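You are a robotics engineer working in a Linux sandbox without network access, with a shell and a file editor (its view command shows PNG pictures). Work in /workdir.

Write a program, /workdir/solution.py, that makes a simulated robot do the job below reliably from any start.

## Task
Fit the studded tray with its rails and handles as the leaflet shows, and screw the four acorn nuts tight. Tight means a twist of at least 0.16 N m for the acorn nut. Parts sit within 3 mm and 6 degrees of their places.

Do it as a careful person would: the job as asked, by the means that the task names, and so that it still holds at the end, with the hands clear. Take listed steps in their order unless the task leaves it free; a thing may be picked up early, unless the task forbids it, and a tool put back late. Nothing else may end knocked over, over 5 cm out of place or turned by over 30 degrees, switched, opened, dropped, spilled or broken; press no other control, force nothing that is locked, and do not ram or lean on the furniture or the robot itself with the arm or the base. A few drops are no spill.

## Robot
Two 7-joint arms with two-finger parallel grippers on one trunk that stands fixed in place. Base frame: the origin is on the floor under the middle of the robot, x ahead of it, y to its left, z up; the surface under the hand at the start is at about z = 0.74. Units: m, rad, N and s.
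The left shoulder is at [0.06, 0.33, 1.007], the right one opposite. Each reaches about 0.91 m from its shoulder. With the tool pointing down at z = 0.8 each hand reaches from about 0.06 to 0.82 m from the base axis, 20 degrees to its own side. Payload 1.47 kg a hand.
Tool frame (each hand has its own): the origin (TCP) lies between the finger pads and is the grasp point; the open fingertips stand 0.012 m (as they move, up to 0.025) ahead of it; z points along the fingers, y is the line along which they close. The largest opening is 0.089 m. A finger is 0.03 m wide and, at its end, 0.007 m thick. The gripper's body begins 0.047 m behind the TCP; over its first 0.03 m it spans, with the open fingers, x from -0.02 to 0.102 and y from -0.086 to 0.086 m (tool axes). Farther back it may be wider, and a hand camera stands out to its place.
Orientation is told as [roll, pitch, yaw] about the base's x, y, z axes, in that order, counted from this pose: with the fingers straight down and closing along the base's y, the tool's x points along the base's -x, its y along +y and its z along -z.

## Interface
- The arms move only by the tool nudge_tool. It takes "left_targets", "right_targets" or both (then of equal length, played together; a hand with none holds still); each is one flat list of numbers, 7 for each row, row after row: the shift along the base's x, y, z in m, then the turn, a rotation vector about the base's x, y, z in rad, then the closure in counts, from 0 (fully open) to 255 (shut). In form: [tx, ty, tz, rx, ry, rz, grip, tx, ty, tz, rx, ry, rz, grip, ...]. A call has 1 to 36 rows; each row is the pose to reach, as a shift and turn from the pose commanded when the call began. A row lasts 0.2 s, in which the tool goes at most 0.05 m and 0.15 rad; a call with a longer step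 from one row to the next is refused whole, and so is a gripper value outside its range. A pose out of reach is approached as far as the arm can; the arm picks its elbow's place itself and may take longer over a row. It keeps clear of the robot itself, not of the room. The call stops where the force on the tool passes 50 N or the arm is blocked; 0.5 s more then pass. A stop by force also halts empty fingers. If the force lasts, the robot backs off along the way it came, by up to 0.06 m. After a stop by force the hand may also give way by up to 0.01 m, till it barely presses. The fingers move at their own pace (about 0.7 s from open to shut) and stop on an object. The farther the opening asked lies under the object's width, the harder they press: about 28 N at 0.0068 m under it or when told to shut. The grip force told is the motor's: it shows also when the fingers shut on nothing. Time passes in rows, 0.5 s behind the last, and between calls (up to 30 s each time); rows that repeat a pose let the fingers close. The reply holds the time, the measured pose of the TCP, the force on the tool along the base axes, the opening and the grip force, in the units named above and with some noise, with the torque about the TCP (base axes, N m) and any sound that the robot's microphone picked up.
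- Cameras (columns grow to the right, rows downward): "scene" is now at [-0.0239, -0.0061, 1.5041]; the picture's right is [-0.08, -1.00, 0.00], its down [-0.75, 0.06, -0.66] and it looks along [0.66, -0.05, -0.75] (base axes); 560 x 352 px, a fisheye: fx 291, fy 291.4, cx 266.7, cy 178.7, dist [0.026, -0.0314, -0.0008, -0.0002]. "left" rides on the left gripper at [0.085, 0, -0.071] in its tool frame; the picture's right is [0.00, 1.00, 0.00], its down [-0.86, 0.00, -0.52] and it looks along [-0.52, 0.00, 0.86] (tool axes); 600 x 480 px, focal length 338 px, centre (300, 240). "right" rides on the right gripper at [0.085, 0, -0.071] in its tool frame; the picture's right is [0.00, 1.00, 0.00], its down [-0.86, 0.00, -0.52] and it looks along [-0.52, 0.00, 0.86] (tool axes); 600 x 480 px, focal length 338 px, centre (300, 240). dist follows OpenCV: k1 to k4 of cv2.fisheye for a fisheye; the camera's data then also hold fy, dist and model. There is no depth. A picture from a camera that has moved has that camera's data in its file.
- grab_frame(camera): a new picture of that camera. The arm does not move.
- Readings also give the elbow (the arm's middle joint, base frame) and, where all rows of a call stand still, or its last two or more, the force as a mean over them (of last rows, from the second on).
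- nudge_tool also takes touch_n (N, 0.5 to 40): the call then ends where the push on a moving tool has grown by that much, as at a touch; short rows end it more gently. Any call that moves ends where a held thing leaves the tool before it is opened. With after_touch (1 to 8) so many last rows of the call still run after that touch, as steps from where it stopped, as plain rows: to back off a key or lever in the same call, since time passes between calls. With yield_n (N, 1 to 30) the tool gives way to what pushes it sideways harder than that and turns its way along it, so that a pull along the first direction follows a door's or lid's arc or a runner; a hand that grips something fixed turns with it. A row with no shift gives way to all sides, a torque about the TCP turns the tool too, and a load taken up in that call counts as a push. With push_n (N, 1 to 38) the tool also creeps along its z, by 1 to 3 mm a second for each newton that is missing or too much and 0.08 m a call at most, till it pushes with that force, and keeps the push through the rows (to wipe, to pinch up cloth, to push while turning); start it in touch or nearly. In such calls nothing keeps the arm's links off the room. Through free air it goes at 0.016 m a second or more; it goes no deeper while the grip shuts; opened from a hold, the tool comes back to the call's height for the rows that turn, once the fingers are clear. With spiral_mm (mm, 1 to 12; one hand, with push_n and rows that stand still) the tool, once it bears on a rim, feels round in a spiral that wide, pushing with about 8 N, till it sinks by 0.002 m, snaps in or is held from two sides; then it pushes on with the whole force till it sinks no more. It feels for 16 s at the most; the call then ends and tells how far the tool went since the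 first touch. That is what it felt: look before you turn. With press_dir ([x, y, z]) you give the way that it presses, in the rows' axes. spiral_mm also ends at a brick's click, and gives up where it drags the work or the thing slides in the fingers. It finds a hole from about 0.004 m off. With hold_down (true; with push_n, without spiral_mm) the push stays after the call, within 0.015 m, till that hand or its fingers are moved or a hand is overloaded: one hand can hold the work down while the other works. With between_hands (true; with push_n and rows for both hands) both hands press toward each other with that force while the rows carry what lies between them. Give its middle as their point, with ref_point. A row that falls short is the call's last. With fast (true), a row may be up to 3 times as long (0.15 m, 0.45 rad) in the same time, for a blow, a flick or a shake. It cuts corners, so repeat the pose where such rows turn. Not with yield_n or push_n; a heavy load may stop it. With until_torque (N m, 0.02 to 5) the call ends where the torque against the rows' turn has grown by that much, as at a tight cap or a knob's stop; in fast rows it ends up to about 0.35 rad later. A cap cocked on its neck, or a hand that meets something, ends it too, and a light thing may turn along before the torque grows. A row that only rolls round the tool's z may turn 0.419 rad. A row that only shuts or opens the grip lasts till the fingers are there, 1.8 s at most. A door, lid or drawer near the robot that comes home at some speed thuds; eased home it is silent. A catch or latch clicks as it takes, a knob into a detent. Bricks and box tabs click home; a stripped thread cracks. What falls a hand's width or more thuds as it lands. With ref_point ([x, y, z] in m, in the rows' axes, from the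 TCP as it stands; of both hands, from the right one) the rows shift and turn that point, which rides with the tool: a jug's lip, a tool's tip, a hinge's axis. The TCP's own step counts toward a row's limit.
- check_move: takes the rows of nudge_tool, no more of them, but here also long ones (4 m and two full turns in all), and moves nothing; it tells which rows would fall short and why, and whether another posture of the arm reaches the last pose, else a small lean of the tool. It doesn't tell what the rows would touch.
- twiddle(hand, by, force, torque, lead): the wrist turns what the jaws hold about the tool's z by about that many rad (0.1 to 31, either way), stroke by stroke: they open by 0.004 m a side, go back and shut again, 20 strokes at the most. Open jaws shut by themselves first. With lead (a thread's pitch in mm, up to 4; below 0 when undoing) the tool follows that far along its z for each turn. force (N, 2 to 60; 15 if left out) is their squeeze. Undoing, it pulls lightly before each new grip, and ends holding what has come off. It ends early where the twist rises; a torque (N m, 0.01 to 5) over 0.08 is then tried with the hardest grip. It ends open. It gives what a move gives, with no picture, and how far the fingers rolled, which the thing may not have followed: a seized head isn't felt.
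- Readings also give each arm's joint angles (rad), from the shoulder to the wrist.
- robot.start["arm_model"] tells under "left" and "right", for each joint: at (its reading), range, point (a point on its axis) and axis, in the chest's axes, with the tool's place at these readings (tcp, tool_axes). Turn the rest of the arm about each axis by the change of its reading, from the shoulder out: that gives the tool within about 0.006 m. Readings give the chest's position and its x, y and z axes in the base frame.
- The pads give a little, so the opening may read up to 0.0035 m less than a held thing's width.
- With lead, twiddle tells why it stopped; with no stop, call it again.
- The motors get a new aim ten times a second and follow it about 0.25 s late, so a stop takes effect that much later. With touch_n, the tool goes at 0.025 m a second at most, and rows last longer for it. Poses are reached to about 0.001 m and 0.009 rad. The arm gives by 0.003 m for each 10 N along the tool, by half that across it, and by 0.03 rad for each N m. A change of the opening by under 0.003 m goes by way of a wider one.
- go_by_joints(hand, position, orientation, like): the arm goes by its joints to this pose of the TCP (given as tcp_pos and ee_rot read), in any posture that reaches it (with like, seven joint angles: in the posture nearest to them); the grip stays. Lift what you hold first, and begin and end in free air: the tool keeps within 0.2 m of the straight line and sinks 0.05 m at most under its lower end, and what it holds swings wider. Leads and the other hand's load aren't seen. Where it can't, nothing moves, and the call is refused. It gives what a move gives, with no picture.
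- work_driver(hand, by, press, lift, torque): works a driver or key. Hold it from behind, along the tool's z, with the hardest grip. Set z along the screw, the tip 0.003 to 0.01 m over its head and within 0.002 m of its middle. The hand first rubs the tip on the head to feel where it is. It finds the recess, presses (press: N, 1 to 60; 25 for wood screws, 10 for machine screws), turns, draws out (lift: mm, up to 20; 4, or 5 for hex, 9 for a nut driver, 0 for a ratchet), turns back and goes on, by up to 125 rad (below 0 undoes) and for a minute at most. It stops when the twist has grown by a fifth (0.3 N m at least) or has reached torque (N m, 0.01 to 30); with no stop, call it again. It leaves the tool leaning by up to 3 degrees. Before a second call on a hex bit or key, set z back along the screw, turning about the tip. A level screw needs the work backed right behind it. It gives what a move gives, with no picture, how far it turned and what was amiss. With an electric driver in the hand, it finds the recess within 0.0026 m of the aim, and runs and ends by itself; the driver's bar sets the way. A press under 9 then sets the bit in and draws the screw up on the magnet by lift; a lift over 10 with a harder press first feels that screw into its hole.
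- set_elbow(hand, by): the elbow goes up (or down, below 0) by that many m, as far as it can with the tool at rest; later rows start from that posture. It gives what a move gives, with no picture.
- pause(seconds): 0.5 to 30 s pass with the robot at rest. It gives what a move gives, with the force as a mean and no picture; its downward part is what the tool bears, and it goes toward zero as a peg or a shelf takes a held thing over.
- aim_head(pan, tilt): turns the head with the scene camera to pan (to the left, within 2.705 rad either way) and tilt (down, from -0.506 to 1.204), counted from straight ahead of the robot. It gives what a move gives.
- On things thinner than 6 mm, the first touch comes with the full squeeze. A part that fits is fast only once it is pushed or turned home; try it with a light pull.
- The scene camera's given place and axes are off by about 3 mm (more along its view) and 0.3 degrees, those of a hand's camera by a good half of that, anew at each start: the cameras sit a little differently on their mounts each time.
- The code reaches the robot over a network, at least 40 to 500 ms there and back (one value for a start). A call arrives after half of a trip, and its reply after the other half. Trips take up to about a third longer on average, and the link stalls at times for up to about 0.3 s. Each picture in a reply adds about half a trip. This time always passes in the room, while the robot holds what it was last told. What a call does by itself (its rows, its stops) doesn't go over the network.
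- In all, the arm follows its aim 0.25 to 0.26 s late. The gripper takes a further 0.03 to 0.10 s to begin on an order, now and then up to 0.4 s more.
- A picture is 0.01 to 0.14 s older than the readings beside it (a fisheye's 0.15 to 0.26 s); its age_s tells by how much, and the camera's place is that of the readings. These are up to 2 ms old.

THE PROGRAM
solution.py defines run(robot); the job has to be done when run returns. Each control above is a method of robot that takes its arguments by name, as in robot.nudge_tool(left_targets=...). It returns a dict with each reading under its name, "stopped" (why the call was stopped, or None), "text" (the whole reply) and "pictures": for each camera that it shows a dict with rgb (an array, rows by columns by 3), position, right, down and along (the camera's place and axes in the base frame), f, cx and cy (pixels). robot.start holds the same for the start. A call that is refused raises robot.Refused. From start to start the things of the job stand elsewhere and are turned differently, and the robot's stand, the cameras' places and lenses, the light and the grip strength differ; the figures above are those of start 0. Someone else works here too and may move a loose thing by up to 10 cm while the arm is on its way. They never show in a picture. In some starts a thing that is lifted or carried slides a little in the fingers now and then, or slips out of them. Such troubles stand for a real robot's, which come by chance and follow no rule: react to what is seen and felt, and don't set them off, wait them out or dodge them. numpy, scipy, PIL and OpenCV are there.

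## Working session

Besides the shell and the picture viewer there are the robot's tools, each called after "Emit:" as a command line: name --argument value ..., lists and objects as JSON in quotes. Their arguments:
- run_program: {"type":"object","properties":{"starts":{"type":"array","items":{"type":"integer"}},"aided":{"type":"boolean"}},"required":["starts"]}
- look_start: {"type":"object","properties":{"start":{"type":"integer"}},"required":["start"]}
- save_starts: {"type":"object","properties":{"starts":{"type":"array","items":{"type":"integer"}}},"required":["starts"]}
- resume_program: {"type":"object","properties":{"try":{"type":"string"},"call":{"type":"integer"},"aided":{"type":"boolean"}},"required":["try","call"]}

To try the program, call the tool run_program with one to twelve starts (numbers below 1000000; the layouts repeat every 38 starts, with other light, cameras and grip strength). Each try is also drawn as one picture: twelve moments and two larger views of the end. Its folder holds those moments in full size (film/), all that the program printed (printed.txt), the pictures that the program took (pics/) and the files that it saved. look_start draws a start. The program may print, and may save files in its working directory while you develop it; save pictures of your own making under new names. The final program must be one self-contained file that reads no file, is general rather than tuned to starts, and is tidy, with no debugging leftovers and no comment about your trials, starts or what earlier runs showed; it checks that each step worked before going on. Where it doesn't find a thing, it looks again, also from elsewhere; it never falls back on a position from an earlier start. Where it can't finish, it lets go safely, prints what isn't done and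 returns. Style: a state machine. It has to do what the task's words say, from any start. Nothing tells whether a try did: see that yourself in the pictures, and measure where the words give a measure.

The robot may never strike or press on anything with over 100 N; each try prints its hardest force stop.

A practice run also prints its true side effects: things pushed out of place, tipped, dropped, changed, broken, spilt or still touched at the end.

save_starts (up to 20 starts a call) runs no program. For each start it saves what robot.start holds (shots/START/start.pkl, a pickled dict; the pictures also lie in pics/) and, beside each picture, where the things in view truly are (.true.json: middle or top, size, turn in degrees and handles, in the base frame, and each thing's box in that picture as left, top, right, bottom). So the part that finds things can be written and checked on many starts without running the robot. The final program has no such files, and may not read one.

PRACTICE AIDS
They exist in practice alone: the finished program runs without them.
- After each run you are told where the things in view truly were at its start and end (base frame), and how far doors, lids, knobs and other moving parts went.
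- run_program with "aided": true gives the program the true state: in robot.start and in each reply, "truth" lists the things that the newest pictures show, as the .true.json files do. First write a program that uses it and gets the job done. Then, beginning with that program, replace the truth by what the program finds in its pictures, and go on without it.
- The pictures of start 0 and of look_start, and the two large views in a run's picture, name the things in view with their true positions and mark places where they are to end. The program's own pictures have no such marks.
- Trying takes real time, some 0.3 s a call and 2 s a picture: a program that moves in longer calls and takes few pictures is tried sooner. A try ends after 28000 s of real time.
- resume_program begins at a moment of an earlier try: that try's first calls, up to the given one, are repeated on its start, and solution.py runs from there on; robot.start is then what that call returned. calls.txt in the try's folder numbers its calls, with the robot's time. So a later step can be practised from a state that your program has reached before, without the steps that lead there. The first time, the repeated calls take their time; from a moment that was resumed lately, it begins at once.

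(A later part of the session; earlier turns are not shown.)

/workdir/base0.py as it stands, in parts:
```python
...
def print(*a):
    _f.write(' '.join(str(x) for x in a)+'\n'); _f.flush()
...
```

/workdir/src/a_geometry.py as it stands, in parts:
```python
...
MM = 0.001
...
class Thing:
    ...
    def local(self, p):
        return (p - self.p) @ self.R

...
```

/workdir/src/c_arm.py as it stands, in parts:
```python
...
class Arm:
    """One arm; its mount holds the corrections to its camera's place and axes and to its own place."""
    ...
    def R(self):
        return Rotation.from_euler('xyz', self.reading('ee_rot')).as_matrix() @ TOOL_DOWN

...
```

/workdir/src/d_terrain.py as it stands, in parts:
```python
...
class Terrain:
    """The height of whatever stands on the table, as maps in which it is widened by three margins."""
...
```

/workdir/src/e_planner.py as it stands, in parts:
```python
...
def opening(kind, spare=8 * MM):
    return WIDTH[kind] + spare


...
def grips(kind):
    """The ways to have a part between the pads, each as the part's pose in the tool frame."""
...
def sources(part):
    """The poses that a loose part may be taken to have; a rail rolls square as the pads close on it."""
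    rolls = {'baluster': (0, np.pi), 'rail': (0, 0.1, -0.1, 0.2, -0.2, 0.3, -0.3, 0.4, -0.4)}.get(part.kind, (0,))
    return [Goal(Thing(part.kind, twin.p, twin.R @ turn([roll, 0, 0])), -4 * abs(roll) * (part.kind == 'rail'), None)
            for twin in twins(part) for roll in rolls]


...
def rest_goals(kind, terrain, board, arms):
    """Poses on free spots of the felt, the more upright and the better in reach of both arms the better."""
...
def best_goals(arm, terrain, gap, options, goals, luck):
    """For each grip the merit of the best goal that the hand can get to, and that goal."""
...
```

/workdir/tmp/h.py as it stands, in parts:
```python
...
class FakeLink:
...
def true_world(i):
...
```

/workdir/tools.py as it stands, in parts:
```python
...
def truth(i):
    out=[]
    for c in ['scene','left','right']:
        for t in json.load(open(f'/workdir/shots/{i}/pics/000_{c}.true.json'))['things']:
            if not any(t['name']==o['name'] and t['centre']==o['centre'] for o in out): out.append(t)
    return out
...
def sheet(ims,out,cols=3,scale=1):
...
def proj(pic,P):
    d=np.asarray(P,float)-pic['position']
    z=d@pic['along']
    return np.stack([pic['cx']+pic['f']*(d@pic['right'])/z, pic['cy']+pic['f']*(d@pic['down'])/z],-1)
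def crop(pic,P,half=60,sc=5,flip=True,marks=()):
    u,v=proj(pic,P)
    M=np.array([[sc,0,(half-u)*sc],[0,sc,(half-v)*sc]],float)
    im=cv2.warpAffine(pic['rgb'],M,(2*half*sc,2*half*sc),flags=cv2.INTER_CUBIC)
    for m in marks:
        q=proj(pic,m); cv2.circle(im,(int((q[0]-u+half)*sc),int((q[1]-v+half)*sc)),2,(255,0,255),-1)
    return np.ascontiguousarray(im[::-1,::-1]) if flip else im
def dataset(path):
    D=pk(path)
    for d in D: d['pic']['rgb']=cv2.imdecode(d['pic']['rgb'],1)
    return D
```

```bash
cd /workdir && cat tmp/h.py tools.py; cat runs/010_start0/solution.py | tail -70; head -c 3000 tmp/layouts.txt
```

```text
import sys,time; sys.path.insert(0,'/workdir')
from tools import *
import glob
src=''.join(open(f).read() for f in sorted(glob.glob('/workdir/src/[a-z]_*.py')))
exec(compile(src,'all','exec'))
np.set_printoptions(precision=4,suppress=True,linewidth=160)
KIND={'brass baluster':'baluster','acorn nut':'nut','side rail':'rail','arched handle':'handle','studded tray':'tray','green work board':'board','tumbler':'tumbler'}
class FakeArm:
    def __init__(s,name): s.name=name; s.mount=np.zeros(9)
    def at(s,read):
        s.p=np.array(read[s.name+'_tcp_pos']); s.R=Rotation.from_euler('xyz',read[s.name+'_ee_rot']).as_matrix()@TOOL_DOWN; s.width=read[s.name+'_gripper_width']; return s
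def views_of(path):
    D=dataset(path); A={n:FakeArm(n) for n in('left','right')}
    for d in D: d['view']=View(d['pic'],A[d['hand']].at(d['read']) if d['hand']!='scene' else None)
    return D,A
def overlay(view,things,sc=1,ev=False):
    im=view.picture['rgb'].copy()
    if ev: im=np.dstack([np.uint8(127+127*view.layers[ev if isinstance(ev,str) else 'brass']*view.seen)]*3)
    im=cv2.resize(im,None,fx=sc,fy=sc,interpolation=cv2.INTER_CUBIC)
    for t in things:
        m=fill(np.zeros(im.shape[:2],np.uint8),[(view.project(p)+0.5)*sc-0.5 for p in t.outline()],1)
        cs,_=cv2.findContours(m,cv2.RETR_LIST,cv2.CHAIN_APPROX_NONE)
        cv2.drawContours(im,cs,-1,{'nut':(255,0,0),'baluster':(0,255,255)}.get(t.kind,(255,0,255)),1)
    return im
def zoomed(view,things,P,half=45,sc=4,ev=False):
    im=overlay(view,things,sc,ev); u,v=np.int32(view.project(np.array(P))*sc); h=half*sc
    im=cv2.copyMakeBorder(im,2*h,2*h,2*h,2*h,0)
    return im[max(v+h,0):v+3*h,max(u+h,0):u+3*h][::-1,::-1]

def setup(path):
    D,A=views_of(path)
    b=find_slab([D[0]['view']],Grid(np.array([0.6,0]),np.array([0.45,0.7]),5*MM),'board',FELT)
    S=[d['view'] for d in D if d['tag']=='survey']; C=[d['view'] for d in D if d['tag']=='tray']
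    tr=find_slab(S,Grid(b.p,np.array([0.24,0.4]),4*MM),'tray',TRAY_FLOOR)
    si=[(v,sight_tray(v,tr)[1]) for v in C]; tr=fit_rings(si,tr,list(A.values()))
    for d in D[1:]: d['view'].place(d['view'].arm.mount)
    b=Match(S,b,0.02,12).fit(b,LEVEL,[UP],(4,2,1,0.5))
    return D,A,S,b,tr
def centre(t): return t.p+t.R[:,2]*0.021 if t.kind=='handle' else t.p
def report(F,T):
    T=[t for t in T if KIND.get(t['name']) in('baluster','nut','rail','handle')]; used=set()
    for f in F:
        k=min(range(len(T)),key=lambda k:apart(T[k]['centre'],centre(f))); t=T[k]; e=(centre(f)-t['centre'])*1000
        if np.hypot(*e[:2])<12:
            used.add(k); bad=KIND[t['name']]!=f.kind or abs(np.degrees(f.tilt)-t['tilt'])>6
            if bad or f.cover<0.4 or np.abs(e).max()>3: print('   %-9s cover %.2f score %5.0f err %5.1f %5.1f %5.1f tilt %3.0f/%3.0f %s'%(f.kind,f.cover,f.score,*e,np.degrees(f.tilt),t['tilt'],'WRONG '+t['name'] if bad else ''))
        else: print('   %-9s cover %.2f score %5.0f EXTRA'%(f.kind,f.cover,f.score),f.p)
    for k,t in enumerate(T):
        if k not in used: print('   MISSED',t['name'],t['centre'],t['tilt'])
SURV=[('014',n) for n in (8,10,17,22,23,14,6,12)]+[('015',36),('015',30)]
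SETS=[('011',1),('011',8),('011',22),('011',31),('013',39),('013',60),('013',36),('013',17)]
def quick(st):
    r,m,b,tr=pk('/workdir/tmp/cache.pkl')[st]; D=dataset(f'/workdir/runs/{r}_start{st}/data.pkl'); A={n:FakeArm(n) for n in m}
    for n in m: A[n].mount=m[n]
    for d in D[1:]: d['view']=View(d['pic'],A[d['hand']].at(d['read']))
    return D,[d['view'] for d in D if d['tag']=='survey'],Thing('board',*b),Thing('tray',*tr)
def topdown(m): return np.ascontiguousarray(np.swapaxes(m,0,1)[::-1,::-1])
class FakeLink:
    def __init__(s): s.state=load(0)
def true_thing(t):
    k=KIND[t['name']]; yaw=np.radians(t['yaw']); tilt=np.radians(t['tilt']); c=np.array(t['centre'])
    if k in SMALL: return Thing(k,c,turn(UP*(yaw+np.pi/2))@turn([0,tilt if t['tilt']>10 else 0,0]))
    if k=='handle':
        R=turn(UP*yaw)@turn([tilt if t['tilt']>30 else 0,0,0]); return Thing(k,c-R[:,2]*0.021,R)
    if k=='tray': return Thing(k,[c[0],c[1],TRAY_FLOOR],turn(UP*yaw))
    if k=='board': return Thing(k,[c[0],c[1],FELT],turn(UP*(yaw+np.pi/2)))
    return Thing(k,c,turn(UP*yaw))
def true_world(i):
    T=truth(i); th=[true_thing(t) for t in T if KIND.get(t['name']) not in(None,'tumbler')]
    b=[t for t in th if t.kind=='board'] or [Thing('board',np.mean([t.p for t in th if t.kind=='rail'],0)*[1,1,0]+[-0.14,0,FELT])]; b=b[0]
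    tr=[t for t in th if t.kind=='tray'][0]; parts=[t for t in th if t.kind not in('board','tray')]
    H=np.full(SPACE.size[::-1],TABLE,np.float32); P=SPACE.points(); x,y=P[...,0]-b.p[0],P[...,1]-b.p[1]
    for dx in (0.06,0.141):
        for dy in (-0.362,-0.443,-0.524): H[np.hypot(x-dx,y-dy)<0.029]=0.802
    H[np.hypot((x-0.21)/1.1,y-0.495)<0.17]=0.802
    w=(x>0.22)&(y>-0.2)&(y<0.27); H[w]=np.clip(TABLE+3*(x-0.22),0.802,1.05)[w]
    return b,tr,parts,H
import pickle, json, numpy as np, cv2
from PIL import Image
def load(i):
    return pickle.load(open(f'/workdir/shots/{i}/start.pkl','rb'))
def truth(i):
    out=[]
    for c in ['scene','left','right']:
        for t in json.load(open(f'/workdir/shots/{i}/pics/000_{c}.true.json'))['things']:
            if not any(t['name']==o['name'] and t['centre']==o['centre'] for o in out): out.append(t)
    return out
def pk(p): return pickle.load(open(p,'rb'))
def sheet(ims,out,cols=3,scale=1):
    h=max(i.shape[0] for i in ims); w=max(i.shape[1] for i in ims)
    rows=-(-len(ims)//cols)
    S=np.zeros((rows*h,cols*w,3),np.uint8)
    for k,i in enumerate(ims):
        if i.ndim==2: i=np.dstack([i]*3)
        S[k//cols*h:k//cols*h+i.shape[0],k%cols*w:k%cols*w+i.shape[1]]=i
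    if scale!=1: S=cv2.resize(S,None,fx=scale,fy=scale,interpolation=cv2.INTER_CUBIC if scale>1 else cv2.INTER_AREA)
    Image.fromarray(S).save(out)
def proj(pic,P):
    d=np.asarray(P,float)-pic['position']
    z=d@pic['along']
    return np.stack([pic['cx']+pic['f']*(d@pic['right'])/z, pic['cy']+pic['f']*(d@pic['down'])/z],-1)
def crop(pic,P,half=60,sc=5,flip=True,marks=()):
    u,v=proj(pic,P)
    M=np.array([[sc,0,(half-u)*sc],[0,sc,(half-v)*sc]],float)
    im=cv2.warpAffine(pic['rgb'],M,(2*half*sc,2*half*sc),flags=cv2.INTER_CUBIC)
    for m in marks:
        q=proj(pic,m); cv2.circle(im,(int((q[0]-u+half)*sc),int((q[1]-v+half)*sc)),2,(255,0,255),-1)
    return np.ascontiguousarray(im[::-1,::-1]) if flip else im
def dataset(path):
    D=pk(path)
    for d in D: d['pic']['rgb']=cv2.imdecode(d['pic']['rgb'],1)
    return D
        d=np.array(p)-p0; w=Rot.from_matrix(R@Ra.T).as_rotvec()
        n=int(max(1,np.ceil(np.linalg.norm(d)/step),np.ceil(np.linalg.norm(w)/0.14)))
        rows=[]
        for i in list(range(1,n+1))+[n]*hold: rows+=[*(d*i/n),*(w*i/n),s.grip[h]]
        return s.call('nudge_tool',**{h+'_targets':[float(x) for x in rows]},**k)
    def exact(s,h,p,R,**k):
        r=s.move(h,p,R,hold=1,**k)
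        for _ in range(4):
            if np.linalg.norm((s.pose(h)[0]-p)[:2])<0.0006 and Rot.from_matrix(R@s.pose(h)[1].T).magnitude()<0.005: break
            r=s.move(h,p,R)
        return r
    def tru(s,name):
        return [(t['centre'],t['yaw'],t['tilt']) for t in s.last.get('truth',[]) if t['name']==name]
    def rel(s,h,d,step=0.045,hold=0,grip=None,**k):
        s.h=h
        if grip is not None: s.grip[h]=grip
        d=np.array(d,float); n=int(max(1,np.ceil(np.linalg.norm(d)/step))); rows=[]
        for i in list(range(1,n+1))+[n]*hold: rows+=[*(d*i/n),0,0,0,s.grip[h]]
        return s.call('nudge_tool',**{h+'_targets':[float(x) for x in rows]},**k)
    def shot(s,h,tag):
        r=s.call('grab_frame',camera=h)
        pickle.dump({'pic':r['pictures'][h],'truth':r.get('truth'),'last':{k:v for k,v in s.last.items() if k!='pictures'}},open(f'{tag}.pkl','wb'))
        return r

def fit(b,h,src,zs,Q,dst,zd_top,zd_end,Q2,w,tag,down=True):
    print('==',tag)
    b.move(h,[src[0],src[1],0.92],Q,grip=cnt(w+0.012))
    b.exact(h,np.array([src[0],src[1],zs+0.03]),Q); b.shot(h,tag+'_pre')
    b.exact(h,np.array([src[0],src[1],zs]),Q,step=0.02)
    b.rel(h,[0,0,0],grip=cnt(w-0.01),hold=1); off=b.pose(h)[0]-[src[0],src[1],zs]; print('off',off,b.last[h+'_gripper_width'])
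    b.move(h,[src[0],src[1],0.92],Q); b.shot(h,tag+'_held')
    b.move(h,[dst[0],dst[1],0.92],Q2)
    b.exact(h,np.array([dst[0],dst[1],zd_top+0.003]),Q2); b.shot(h,tag+'_over'); print('over',b.pose(h)[0])
    b.rel(h,[0,0,zd_end-zd_top-0.01],step=0.004,touch_n=4)
    if down and b.pose(h)[0][2]>zd_end+0.004:
        b.rel(h,[0,0,0],hold=3,push_n=5,spiral_mm=4)
def off(b,h,w):
    b.rel(h,[0,0,0],grip=cnt(w+0.012),hold=1); b.rel(h,[0,0,0.07]); b.shot(h,'x%d'%b.n)
def run(robot):
    b=B(robot); L='left'; R='right'
    b.move(R,[0.5,-0.15,0.95],rot(0)); b.shot(R,'s')
    st=np.array([0.654,-0.1415]); A=0.6
    fit(b,R,[0.484,-0.291],0.752+0.012+0.025,rot(-np.pi/2),st,0.816+0.037,0.803+0.037,rot(-np.pi+A),0.025,'n1',down=False)
    b.rel(R,[0,0,0],hold=2,push_n=4)
    def turn(a,dz,g,n=4,pre=None,**k):
        rows=[]
        if pre is not None: rows+=[0,0,0,0,0,0,pre]
        for i in range(1,n+1): rows+=[0,0,dz*i/n,0,0,a*i/n,g]
        return b.call('nudge_tool',right_targets=[float(x) for x in rows],**k)
    def st_(): 
        t=[t for t in b.last['truth'] if t['name']=='acorn nut' and t['centre'][2]>0.8]
        print('   nut',[(x['centre'],x['yaw'],x['foot_top_z']) for x in t],b.tru('studded tray'))
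    tight=0
    for k in range(34):
        b.v=1
        r=turn(-2*A,-0.0002,cnt(0.015),until_torque=0.2)
        if k%3==0 or r['stopped']: b.shot(R,'k%d'%k); b.v=0; b.call('pause',seconds=0.5); st_()
        if r['stopped']:
            tight+=1
            if tight>=3: break
        b.v=0
        p,Q=b.pose(R); b.grip[R]=cnt(0.031); b.rel(R,[0,0,0])
        zt=0.8515-min(0.007,k*0.0003)
        b.move(R,[st[0],st[1],zt],rot(-np.pi+A)); b.grip[R]=cnt(0.015); b.rel(R,[0,0,0])
    b.grip[R]=cnt(0.031); b.rel(R,[0,0,0]); b.v=1
    for z in (0.8445,0.848):
        b.move(R,[st[0],st[1],z],rot(-np.pi)); 
        r=turn(1.5,0,cnt(0.031),n=15,until_torque=0.05)
    b.move(R,[st[0],st[1],0.85],rot(-np.pi)); 
    b.rel(R,[0,0,0.08],grip=cnt(0.04)); b.shot(R,'c')
-- 0 [0.4183, 0.1982, 1.0836] [0.4333, -0.1632, 1.0674] [0.0, 0.0001, 1.0069] [-0.077, 0.846]
   studded  (0.585 -0.020 0.784|-90,0) [0.274, 0.178, 0.064]
   green wo (0.615 -0.020 0.750|-90,0) [0.6, 0.36, 0.02]
   side rai (0.733 -0.020 0.764|-90,0) (0.777 -0.020 0.764|-90,0) [0.258, 0.018, 0.008]
   arched h (0.493 0.290 0.772|68,5) (0.585 -0.210 0.777|0,0) [0.162, 0.018, 0.05]
   brass ba (0.415 0.029 0.754|59,0) (0.740 0.190 0.766|104,0) (0.759 0.154 0.766|-145,0) (0.420 0.280 0.754|98,0) [0.018, 0.018, 0.028]
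   acorn nu (0.448 -0.138 0.767|87,0) (0.752 -0.213 0.767|-120,0) (0.484 -0.291 0.767|-94,0) (0.598 -0.277 0.767|-61,0) [0.025, 0.025, 0.03]
   other [('tumbler', [0.675, -0.382, 0.769])]
-- 1 [0.5382, 0.3554, 1.0014] [0.4476, -0.118, 1.0582] [0.0001, -0.0, 1.0069] [0.309, 1.201]
   studded  (0.509 0.102 0.784|89,0) [0.274, 0.178, 0.064]
   green wo (0.565 0.080 0.750|-90,0) [0.6, 0.36, 0.02]
   side rai (0.683 0.080 0.764|-90,0) (0.727 0.080 0.764|-90,0) [0.258, 0.018, 0.008]
   arched h (0.470 0.435 0.771|49,6) (0.673 -0.131 0.777|179,0) [0.162, 0.018, 0.05]
   brass ba (0.362 0.261 0.749|-91,90) (0.539 0.264 0.766|-96,0) (0.365 0.333 0.754|152,0) (0.580 0.279 0.766|-134,0) [0.018, 0.018, 0.028]
   acorn nu (0.659 -0.254 0.752|-148,134) (0.566 -0.254 0.752|-172,134) (0.516 -0.260 0.755|169,0) (0.569 -0.076 0.767|28,0) [0.025, 0.025, 0.03]
   other [('tumbler', [0.625, -0.282, 0.769]), ('unfinished tray', [0.775, 0.575, 0.761])]
-- 2 [0.4088, 0.2171, 1.0795] [0.4318, -0.1664, 1.0017] [0.0001, 0.0, 1.0071] [0.133, 0.822]
   studded  (0.535 0.030 0.784|-90,0) [0.274, 0.178, 0.064]
   green wo (0.565 0.030 0.750|-90,0) [0.6, 0.36, 0.02]
   side rai (0.683 0.030 0.764|-90,0) (0.727 0.030 0.764|-90,0) [0.258, 0.018, 0.008]
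   arched h (0.380 0.119 0.772|110,5) (0.535 -0.160 0.777|0,0) [0.162, 0.018, 0.05]
   brass ba (0.360 0.306 0.749|-93,90) (0.359 0.223 0.754|100,0) (0.577 0.239 0.766|105,0) (0.442 0.266 0.766|-131,0) [0.018, 0.018, 0.028]
   acorn nu (0.399 0.009 0.767|-63,0) (0.371 -0.191 0.755|179,0) (0.414 -0.215 0.767|-60,0) (0.476 -0.305 0.755|-135,0) [0.025, 0.025, 0.03]
   other [('tumbler', [0.625, -0.332, 0.769]), ('tumbler', [0.625, -0.413, 0.769])]
-- 3 [0.3758, 0.2705, 1.0773] [0.4908, -0.099, 1.0027] [0.0001, 0.0, 1.007] [0.182, 1.004]
   studded  (0.517 0.105 0.784|-87,0) [0.274, 0.178, 0.064]
   green wo (0.615 0.080 0.750|-90,0) [0.6, 0.36, 0.02]
   side rai (0.733 0.080 0.764|-90,0) (0.777 0.080 0.764|-90,0) [0.258, 0.018, 0.008]
   arched h (0.585 0.270 0.777|0,0) (0.622 -0.115 0.777|6,0) [0.162, 0.018, 0.05]
   brass ba (0.412 0.333 0.754|-114,0) (0.646 0.137 0.766|81,0) (0.464 0.356 0.766|58,0) (0.555 0.393 0.754|101,0) [0.018, 0.018, 0.028]
   acorn nu (0.640 -0.071 0.767|93,0) (0.407 -0.100 0.752|113,90) (0.651 -0.216 0.767|-54,0) (0.745 -0.190 0.767|-115,0) [0.025, 0.025, 0.03]
   other [('tumbler', [0.675, -0.282, 0.769]), ('tumbler', [0.675, -0.363, 0.769])]
-- 4 [0.382, 0.2611, 1.0846] [0.4761, -0.1175, 1.0051]
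```

View /workdir/start0/pics/000_scene.png

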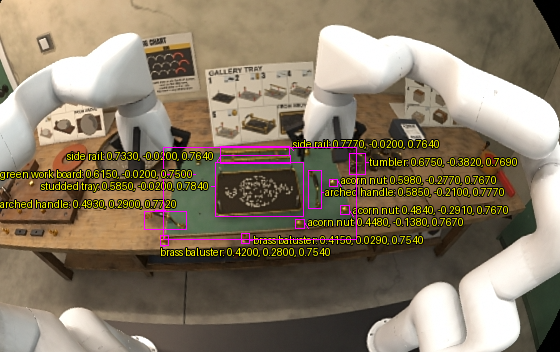

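```bash
cd /workdir && export OMP_NUM_THREADS=1 && cat > tmp/t9.py <<'EOF'
exec(open('/workdir/tmp/h.py').read())
L=FakeLink(); arms=[Arm(L,'left'),Arm(L,'right')]
i=int(sys.argv[1]); b,tr,parts,H=true_world(i)
for part in parts:
    if part.tilt<0.3 or part.kind!=sys.argv[2]: continue
    print(part.kind,part.p,'foot',part.foot,'axis',part.R[:,2],'x',part.R[:,0], 'board local',b.local(part.p))
    ter=Terrain(H,[b,tr]+[p for p in parts if p is not part])
    for arm in arms:
        for sp in (8,4):
            m,s=best_goals(arm,ter,opening(part.kind,sp*MM),grips(part.kind),sources(part),0.01)
            ok=sorted({tuple(np.round(g.lean,2).tolist()) for g,x in zip(grips(part.kind),m) if x>-np.inf})
            print(arm.name,sp,ok)
    G=rest_goals(part.kind,ter,b,arms); print(len(G),sorted({round(np.degrees(g.thing.tilt)) for g in G}))
    for arm in arms:
        m,s=best_goals(arm,ter,opening(part.kind),grips(part.kind),G,0.01)
        print(arm.name,'goal',sorted({(*np.round(g.lean,2).tolist(),round(np.degrees(t.thing.tilt))) for g,x,t in zip(grips(part.kind),m,s) if x>-np.inf}))
EOF
python tmp/t9.py 1 nut; python tmp/t9.py 8 handle; python - <<'EOF'
import sys; sys.path.insert(0,'/workdir')
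from tools import *
for i in range(38):
    for t in truth(i):
        if t['name'] in ('acorn nut','arched handle') and t['tilt']>20: print(i,t['name'],t['centre'],t['yaw'],t['tilt'],t.get('foot_top_z'),t['size'] if 'size' in t else '')
EOF
```

```text
nut [ 0.659 -0.254  0.752] foot 0.7402913225886301 axis [ 0.3812 -0.61   -0.6947] x [-0.3681  0.5891 -0.7193] board local [ 0.094 -0.334  0.   ]
left 8 []
left 4 []
right 8 []
right 4 []
432 [0, 12, 22, 52, 90]
left goal [(-2.4, 0.0, 90), (-2.25, 0.0, 90), (-2.1, 0.0, 90), (-1.95, 0.0, 90), (-1.8, 0.0, 52), (-1.8, 0.0, 90), (-1.65, 0.0, 52), (-1.65, 0.0, 90), (-1.5, 0.0, 52), (-1.5, 0.0, 90), (-1.35, 0.0, 52), (-1.35, 0.0, 90), (-1.2, 0.0, 22), (-1.2, 0.0, 52), (-1.2, 0.0, 90), (-1.05, 0.0, 12), (-1.05, 0.0, 22), (-1.05, 0.0, 52), (-0.9, 0.0, 12), (-0.9, 0.0, 22), (-0.9, 0.0, 52), (-0.75, 0.0, 0), (-0.75, 0.0, 12), (-0.75, 0.0, 22), (-0.75, 0.0, 52), (-0.6, 0.0, 0), (-0.6, 0.0, 12), (-0.6, 0.0, 22), (-0.6, 0.0, 52), (-0.45, 0.0, 0), (-0.45, 0.0, 12), (-0.45, 0.0, 22), (-0.3, 0.0, 0), (-0.3, 0.0, 12), (-0.15, 0.0, 0), (-0.15, 0.0, 12), (0.0, 0.0, 0), (0.15, 0.0, 0), (0.15, 0.0, 12), (0.3, 0.0, 0), (0.3, 0.0, 12), (0.45, 0.0, 0), (0.45, 0.0, 12), (0.45, 0.0, 22), (0.6, 0.0, 0), (0.6, 0.0, 12), (0.6, 0.0, 22), (0.6, 0.0, 52), (0.75, 0.0, 0), (0.75, 0.0, 12), (0.75, 0.0, 22), (0.75, 0.0, 52), (0.9, 0.0, 0), (0.9, 0.0, 12), (0.9, 0.0, 22), (0.9, 0.0, 52), (1.05, 0.0, 0), (1.05, 0.0, 12), (1.05, 0.0, 22), (1.05, 0.0, 52), (1.2, 0.0, 0), (1.2, 0.0, 12), (1.2, 0.0, 22), (1.2, 0.0, 52), (1.2, 0.0, 90), (1.35, 0.0, 12), (1.35, 0.0, 22), (1.35, 0.0, 52), (1.35, 0.0, 90), (1.5, 0.0, 12), (1.5, 0.0, 52), (1.5, 0.0, 90), (1.65, 0.0, 22), (1.65, 0.0, 52), (1.65, 0.0, 90), (1.8, 0.0, 52), (1.8, 0.0, 90), (1.95, 0.0, 52), (1.95, 0.0, 90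), (2.1, 0.0, 52), (2.1, 0.0, 90), (2.25, 0.0, 52), (2.25, 0.0, 90), (2.4, 0.0, 90)]
right goal [(-2.4, 0.0, 90), (-2.25, 0.0, 90), (-2.1, 0.0, 90), (-1.95, 0.0, 90), (-1.8, 0.0, 52), (-1.8, 0.0, 90), (-1.65, 0.0, 52), (-1.65, 0.0, 90), (-1.5, 0.0, 52), (-1.5, 0.0, 90), (-1.35, 0.0, 52), (-1.35, 0.0, 90), (-1.2, 0.0, 22), (-1.2, 0.0, 52), (-1.2, 0.0, 90), (-1.05, 0.0, 12), (-1.05, 0.0, 22), (-1.05, 0.0, 52), (-0.9, 0.0, 12), (-0.9, 0.0, 22), (-0.9, 0.0, 52), (-0.75, 0.0, 0), (-0.75, 0.0, 12), (-0.75, 0.0, 22), (-0.75, 0.0, 52), (-0.6, 0.0, 0), (-0.6, 0.0, 12), (-0.6, 0.0, 22), (-0.6, 0.0, 52), (-0.45, 0.0, 0), (-0.45, 0.0, 12), (-0.45, 0.0, 22), (-0.3, 0.0, 0), (-0.3, 0.0, 12), (-0.15, 0.0, 0), (-0.15, 0.0, 12), (0.0, 0.0, 0), (0.15, 0.0, 0), (0.15, 0.0, 12), (0.3, 0.0, 0), (0.3, 0.0, 12), (0.45, 0.0, 0), (0.45, 0.0, 12), (0.45, 0.0, 22), (0.6, 0.0, 0), (0.6, 0.0, 12), (0.6, 0.0, 22), (0.6, 0.0, 52), (0.75, 0.0, 0), (0.75, 0.0, 12), (0.75, 0.0, 22), (0.75, 0.0, 52), (0.9, 0.0, 0), (0.9, 0.0, 12), (0.9, 0.0, 22), (0.9, 0.0, 52), (1.05, 0.0, 0), (1.05, 0.0, 12), (1.05, 0.0, 22), (1.05, 0.0, 52), (1.2, 0.0, 12), (1.2, 0.0, 22), (1.2, 0.0, 52), (1.2, 0.0, 90), (1.35, 0.0, 12), (1.35, 0.0, 22), (1.35, 0.0, 52), (1.35, 0.0, 90), (1.5, 0.0, 22), (1.5, 0.0, 52), (1.5, 0.0, 90), (1.65, 0.0, 52), (1.65, 0.0, 90), (1.8, 0.0, 52), (1.8, 0.0, 90), (1.95, 0.0, 52), (1.95, 0.0, 90), (2.1, 0.0, 90), (2.25, 0.0, 90), (2.4, 0.0, 90)]
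nut [ 0.566 -0.254  0.752] foot 0.7402913225886301 axis [ 0.1001 -0.7123 -0.6947] x [-0.0967  0.6879 -0.7193] board local [ 0.001 -0.334  0.   ]
left 8 [(-2.4, 0.0), (2.4, 0.0)]
left 4 [(-2.4, 0.0), (2.4, 0.0)]
right 8 [(-2.4, 0.0), (-2.25, 0.0), (2.25, 0.0), (2.4, 0.0)]
right 4 [(-2.4, 0.0), (-2.25, 0.0), (2.25, 0.0), (2.4, 0.0)]
432 [0, 12, 22, 52, 90]
left goal [(-2.4, 0.0, 90), (-2.25, 0.0, 90), (-2.1, 0.0, 90), (-1.95, 0.0, 90), (-1.8, 0.0, 52), (-1.8, 0.0, 90), (-1.65, 0.0, 52), (-1.65, 0.0, 90), (-1.5, 0.0, 52), (-1.5, 0.0, 90), (-1.35, 0.0, 52), (-1.35, 0.0, 90), (-1.2, 0.0, 22), (-1.2, 0.0, 52), (-1.2, 0.0, 90), (-1.05, 0.0, 12), (-1.05, 0.0, 22), (-1.05, 0.0, 52), (-0.9, 0.0, 12), (-0.9, 0.0, 22), (-0.9, 0.0, 52), (-0.75, 0.0, 0), (-0.75, 0.0, 12), (-0.75, 0.0, 22), (-0.75, 0.0, 52), (-0.6, 0.0, 0), (-0.6, 0.0, 12), (-0.6, 0.0, 22), (-0.6, 0.0, 52), (-0.45, 0.0, 0), (-0.45, 0.0, 12), (-0.45, 0.0, 22), (-0.3, 0.0, 0), (-0.3, 0.0, 12), (-0.15, 0.0, 0), (-0.15, 0.0, 12), (0.0, 0.0, 0), (0.15, 0.0, 0), (0.15, 0.0, 12), (0.3, 0.0, 0), (0.3, 0.0, 12), (0.45, 0.0, 0), (0.45, 0.0, 12), (0.45, 0.0, 22), (0.6, 0.0, 0), (0.6, 0.0, 12), (0.6, 0.0, 22), (0.6, 0.0, 52), (0.75, 0.0, 0), (0.75, 0.0, 12), (0.75, 0.0, 22), (0.75, 0.0, 52), (0.9, 0.0, 0), (0.9, 0.0, 12), (0.9, 0.0, 22), (0.9, 0.0, 52), (1.05, 0.0, 0), (1.05, 0.0, 12), (1.05, 0.0, 22), (1.05, 0.0, 52), (1.2, 0.0, 0), (1.2, 0.0, 12), (1.2, 0.0, 22), (1.2, 0.0, 52), (1.2, 0.0, 90), (1.35, 0.0, 12), (1.35, 0.0, 22), (1.35, 0.0, 52), (1.35, 0.0, 90), (1.5, 0.0, 12), (1.5, 0.0, 52), (1.5, 0.0, 90), (1.65, 0.0, 22), (1.65, 0.0, 52), (1.65, 0.0, 90), (1.8, 0.0, 52), (1.8, 0.0, 90), (1.95, 0.0, 52), (1.95, 0.0, 90), (2.1, 0.0, 52), (2.1, 0.0, 90), (2.25, 0.0, 52), (2.25, 0.0, 90), (2.4, 0.0, 90)]
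right goal [(-2.4, 0.0, 90), (-2.25, 0.0, 90), (-2.1, 0.0, 90), (-1.95, 0.0, 90), (-1.8, 0.0, 52), (-1.8, 0.0, 90), (-1.65, 0.0, 52), (-1.65, 0.0, 90), (-1.5, 0.0, 52), (-1.5, 0.0, 90), (-1.35, 0.0, 52), (-1.35, 0.0, 90), (-1.2, 0.0, 22), (-1.2, 0.0, 52), (-1.2, 0.0, 90), (-1.05, 0.0, 12), (-1.05, 0.0, 22), (-1.05, 0.0, 52), (-0.9, 0.0, 12), (-0.9, 0.0, 22), (-0.9, 0.0, 52), (-0.75, 0.0, 0), (-0.75, 0.0, 12), (-0.75, 0.0, 22), (-0.75, 0.0, 52), (-0.6, 0.0, 0), (-0.6, 0.0, 12), (-0.6, 0.0, 22), (-0.6, 0.0, 52), (-0.45, 0.0, 0), (-0.45, 0.0, 12), (-0.45, 0.0, 22), (-0.3, 0.0, 0), (-0.3, 0.0, 12), (-0.15, 0.0, 0), (-0.15, 0.0, 12), (0.0, 0.0, 0), (0.15, 0.0, 0), (0.15, 0.0, 12), (0.3, 0.0, 0), (0.3, 0.0, 12), (0.45, 0.0, 0), (0.45, 0.0, 12), (0.45, 0.0, 22), (0.6, 0.0, 0), (0.6, 0.0, 12), (0.6, 0.0, 22), (0.6, 0.0, 52), (0.75, 0.0, 0), (0.75, 0.0, 12), (0.75, 0.0, 22), (0.75, 0.0, 52), (0.9, 0.0, 0), (0.9, 0.0, 12), (0.9, 0.0, 22), (0.9, 0.0, 52), (1.05, 0.0, 0), (1.05, 0.0, 12), (1.05, 0.0, 22), (1.05, 0.0, 52), (1.2, 0.0, 12), (1.2, 0.0, 22), (1.2, 0.0, 52), (1.2, 0.0, 90), (1.35, 0.0, 12), (1.35, 0.0, 22), (1.35, 0.0, 52), (1.35, 0.0, 90), (1.5, 0.0, 22), (1.5, 0.0, 52), (1.5, 0.0, 90), (1.65, 0.0, 52), (1.65, 0.0, 90), (1.8, 0.0, 52), (1.8, 0.0, 90), (1.95, 0.0, 52), (1.95, 0.0, 90), (2.1, 0.0, 90), (2.25, 0.0, 90), (2.4, 0.0, 90)]
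handle [ 0.6644 -0.2025  0.7487] foot 0.7397557861222646 axis [-0.2078  0.9776 -0.0349] x [-0.9781 -0.2079  0.    ] board local [ 0.1494 -0.3325 -0.0033]
left 8 []
left 4 []
right 8 []
right 4 []
62 [0, 92]
left goal [(-0.8, -1.2, 0), (-0.8, -0.5, 0), (-0.8, -0.25, 0), (-0.8, 0.0, 0), (-0.8, 0.25, 0), (-0.8, 0.5, 0), (-0.6, -1.2, 0), (-0.6, -0.5, 0), (-0.6, -0.25, 0), (-0.6, 0.0, 0), (-0.6, 0.25, 0), (-0.6, 0.5, 0), (-0.6, 1.2, 0), (-0.4, -1.6, 92), (-0.4, -1.2, 0), (-0.4, -0.5, 0), (-0.4, -0.25, 0), (-0.4, 0.0, 0), (-0.4, 0.25, 0), (-0.4, 0.5, 0), (-0.4, 1.2, 0), (-0.4, 1.4, 0), (-0.4, 1.6, 92), (-0.2, -1.6, 92), (-0.2, -1.4, 0), (-0.2, -1.4, 92), (-0.2, -1.2, 0), (-0.2, -0.5, 0), (-0.2, -0.25, 0), (-0.2, 0.0, 0), (-0.2, 0.25, 0), (-0.2, 0.5, 0), (-0.2, 1.2, 0), (-0.2, 1.4, 0), (-0.2, 1.4, 92), (-0.2, 1.6, 92), (0.0, -1.6, 92), (0.0, -1.4, 92), (0.0, -1.2, 0), (0.0, -0.5, 0), (0.0, -0.25, 0), (0.0, 0.0, 0), (0.0, 0.25, 0), (0.0, 0.5, 0), (0.0, 1.2, 0), (0.0, 1.4, 92), (0.0, 1.6, 92), (0.2, -1.6, 92), (0.2, -1.4, 0), (0.2, -1.4, 92), (0.2, -1.2, 0), (0.2, -0.5, 0), (0.2, -0.25, 0), (0.2, 0.0, 0), (0.2, 0.25, 0), (0.2, 0.5, 0), (0.2, 1.2, 0), (0.2, 1.4, 0), (0.2, 1.6, 92), (0.4, -1.6, 92), (0.4, -1.4, 0), (0.4, -1.2, 0), (0.4, -0.5, 0), (0.4, -0.25, 0), (0.4, 0.0, 0), (0.4, 0.25, 0), (0.4, 0.5, 0), (0.4, 1.2, 0), (0.4, 1.6, 92), (0.6, -1.2, 0), (0.6, -0.5, 0), (0.6, -0.25, 0), (0.6, 0.0, 0), (0.6, 0.25, 0), (0.6, 0.5, 0), (0.6, 1.2, 0), (0.8, -0.5, 0), (0.8, -0.25, 0), (0.8, 0.0, 0), (0.8, 0.25, 0), (0.8, 0.5, 0), (0.8, 1.2, 0)]
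right goal [(-0.8, -0.5, 0), (-0.8, -0.25, 0), (-0.8, 0.0, 0), (-0.8, 0.25, 0), (-0.8, 0.5, 0), (-0.6, -1.2, 0), (-0.6, -0.5, 0), (-0.6, -0.25, 0), (-0.6, 0.0, 0), (-0.6, 0.25, 0), (-0.6, 0.5, 0), (-0.6, 1.2, 0), (-0.4, -1.6, 92), (-0.4, -1.4, 0), (-0.4, -1.2, 0), (-0.4, -0.5, 0), (-0.4, -0.25, 0), (-0.4, 0.0, 0), (-0.4, 0.25, 0), (-0.4, 0.5, 0), (-0.4, 1.2, 0), (-0.4, 1.4, 0), (-0.2, -1.4, 0), (-0.2, -1.2, 0), (-0.2, -0.5, 0), (-0.2, -0.25, 0), (-0.2, 0.0, 0), (-0.2, 0.25, 0), (-0.2, 0.5, 0), (-0.2, 1.2, 0), (-0.2, 1.4, 0), (0.0, -1.4, 0), (0.0, -1.2, 0), (0.0, -0.5, 0), (0.0, -0.25, 0), (0.0, 0.0, 0), (0.0, 0.25, 0), (0.0, 0.5, 0), (0.0, 1.2, 0), (0.0, 1.4, 0), (0.2, -1.4, 0), (0.2, -1.2, 0), (0.2, -0.5, 0), (0.2, -0.25, 0), (0.2, 0.0, 0), (0.2, 0.25, 0), (0.2, 0.5, 0), (0.2, 1.2, 0), (0.2, 1.4, 0), (0.4, -1.4, 0), (0.4, -1.2, 0), (0.4, -0.5, 0), (0.4, -0.25, 0), (0.4, 0.0, 0), (0.4, 0.25, 0), (0.4, 0.5, 0), (0.4, 1.2, 0), (0.4, 1.4, 0), (0.4, 1.6, 92), (0.6, -1.2, 0), (0.6, -0.5, 0), (0.6, -0.25, 0), (0.6, 0.0, 0), (0.6, 0.25, 0), (0.6, 0.5, 0), (0.6, 1.2, 0), (0.8, -0.5, 0), (0.8, -0.25, 0), (0.8, 0.0, 0), (0.8, 0.25, 0), (0.8, 0.5, 0), (0.8, 1.2, 0)]
1 acorn nut [0.659, -0.254, 0.752] -148.0 134 [0.729, 0.775] [0.025, 0.025, 0.03]
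1 acorn nut [0.566, -0.254, 0.752] -172.0 134 [0.731, 0.773] [0.025, 0.025, 0.03]
3 acorn nut [0.407, -0.1, 0.752] 113.0 90 [0.738, 0.767] [0.025, 0.025, 0.03]
6 acorn nut [0.741, -0.292, 0.752] -78.0 135 [0.729, 0.775] [0.025, 0.025, 0.03]
8 arched handle [0.66, -0.182, 0.748] -168.0 92 [0.739, 0.758] [0.162, 0.018, 0.05]
10 arched handle [0.709, -0.276, 0.748] -163.0 92 [0.739, 0.758] [0.162, 0.018, 0.05]
11 acorn nut [0.341, -0.256, 0.752] -150.0 134 [0.729, 0.775] [0.025, 0.025, 0.03]
12 acorn nut [0.593, -0.404, 0.752] 155.0 134 [0.729, 0.775] [0.025, 0.025, 0.03]
14 acorn nut [0.49, -0.405, 0.752] 0.0 134 [0.731, 0.773] [0.025, 0.025, 0.03]
17 acorn nut [0.251, -0.041, 0.752] -136.0 134 [0.729, 0.775] [0.025, 0.025, 0.03]
18 acorn nut [0.401, -0.043, 0.752] -113.0 134 [0.729, 0.775] [0.025, 0.025, 0.03]
22 acorn nut [0.46, -0.217, 0.752] 90.0 90 [0.735, 0.77] [0.025, 0.025, 0.03]
23 acorn nut [0.367, -0.404, 0.752] 155.0 134 [0.729, 0.775] [0.025, 0.025, 0.03]
30 acorn nut [0.518, -0.272, 0.752] 8.0 134 [0.731, 0.773] [0.025, 0.025, 0.03]
31 acorn nut [0.597, -0.296, 0.755] -174.0 52 [0.732, 0.778] [0.025, 0.025, 0.03]
36 acorn nut [0.408, -0.287, 0.752] 71.0 90 [0.738, 0.767] [0.025, 0.025, 0.03]
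36 acorn nut [0.641, -0.38, 0.752] 95.0 135 [0.731, 0.773] [0.025, 0.025, 0.03]
```

```bash
cd /workdir && export OMP_NUM_THREADS=1 && cat > tmp/v1.py <<'EOF'
exec(open('/workdir/tmp/h.py').read())
ims=[]
for run,st,P in (('013',39,[0.64,-0.27,0.752]),('014',8,[0.66,-0.2,0.75]),('014',10,[0.709,-0.276,0.75]),('014',6,[0.741,-0.292,0.752]),('015',36,[0.641,-0.38,0.752]),('015',30,[0.518,-0.272,0.752])):
    D=dataset(f'/workdir/runs/{run}_start{st}/data.pkl'); P=np.array(P)
    def c(d):
        u=proj(d['pic'],P); r=d['pic']['position']-P
        return np.linalg.norm(r)+0.3*np.hypot(*r[:2])+(9 if d['hand']=='scene' or not(60<u[0]<540 and 60<u[1]<330) else 0)
    d=min(D,key=c); dist=np.linalg.norm(d['pic']['position']-P); h=int(338*0.11/dist)
    ims.append(cv2.resize(crop(d['pic'],P,h,3),(450,450)))
    print(st,[ (t['centre'],t['size']) for t in d['truth'] if t['name']=='tumbler'])
sheet(ims,'/workdir/tmp/a.png',3)
EOF
python tmp/v1.py
```

```text
39 [([0.625, -0.282, 0.769], [0.049, 0.047, 0.058]), ([0.625, -0.363, 0.769], [0.049, 0.047, 0.058]), ([0.706, -0.282, 0.769], [0.049, 0.047, 0.058])]
8 [([0.575, -0.232, 0.769], [0.049, 0.047, 0.058]), ([0.659, -0.247, 0.769], [0.049, 0.047, 0.058]), ([0.575, -0.313, 0.769], [0.049, 0.047, 0.058]), ([0.656, -0.313, 0.769], [0.049, 0.047, 0.058])]
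10 [([0.625, -0.332, 0.769], [0.049, 0.047, 0.058]), ([0.706, -0.332, 0.769], [0.049, 0.047, 0.058]), ([0.625, -0.413, 0.769], [0.049, 0.047, 0.058])]
6 [([0.675, -0.332, 0.769], [0.049, 0.047, 0.058]), ([0.756, -0.332, 0.769], [0.049, 0.047, 0.058]), ([0.675, -0.413, 0.769], [0.049, 0.047, 0.058])]
36 [([0.675, -0.463, 0.769], [0.049, 0.047, 0.058]), ([0.675, -0.382, 0.769], [0.049, 0.047, 0.058]), ([0.675, -0.544, 0.769], [0.049, 0.047, 0.058])]
30 [([0.625, -0.363, 0.769], [0.049, 0.047, 0.058]), ([0.625, -0.282, 0.769], [0.049, 0.047, 0.058]), ([0.625, -0.444, 0.769], [0.049, 0.047, 0.058])]
```

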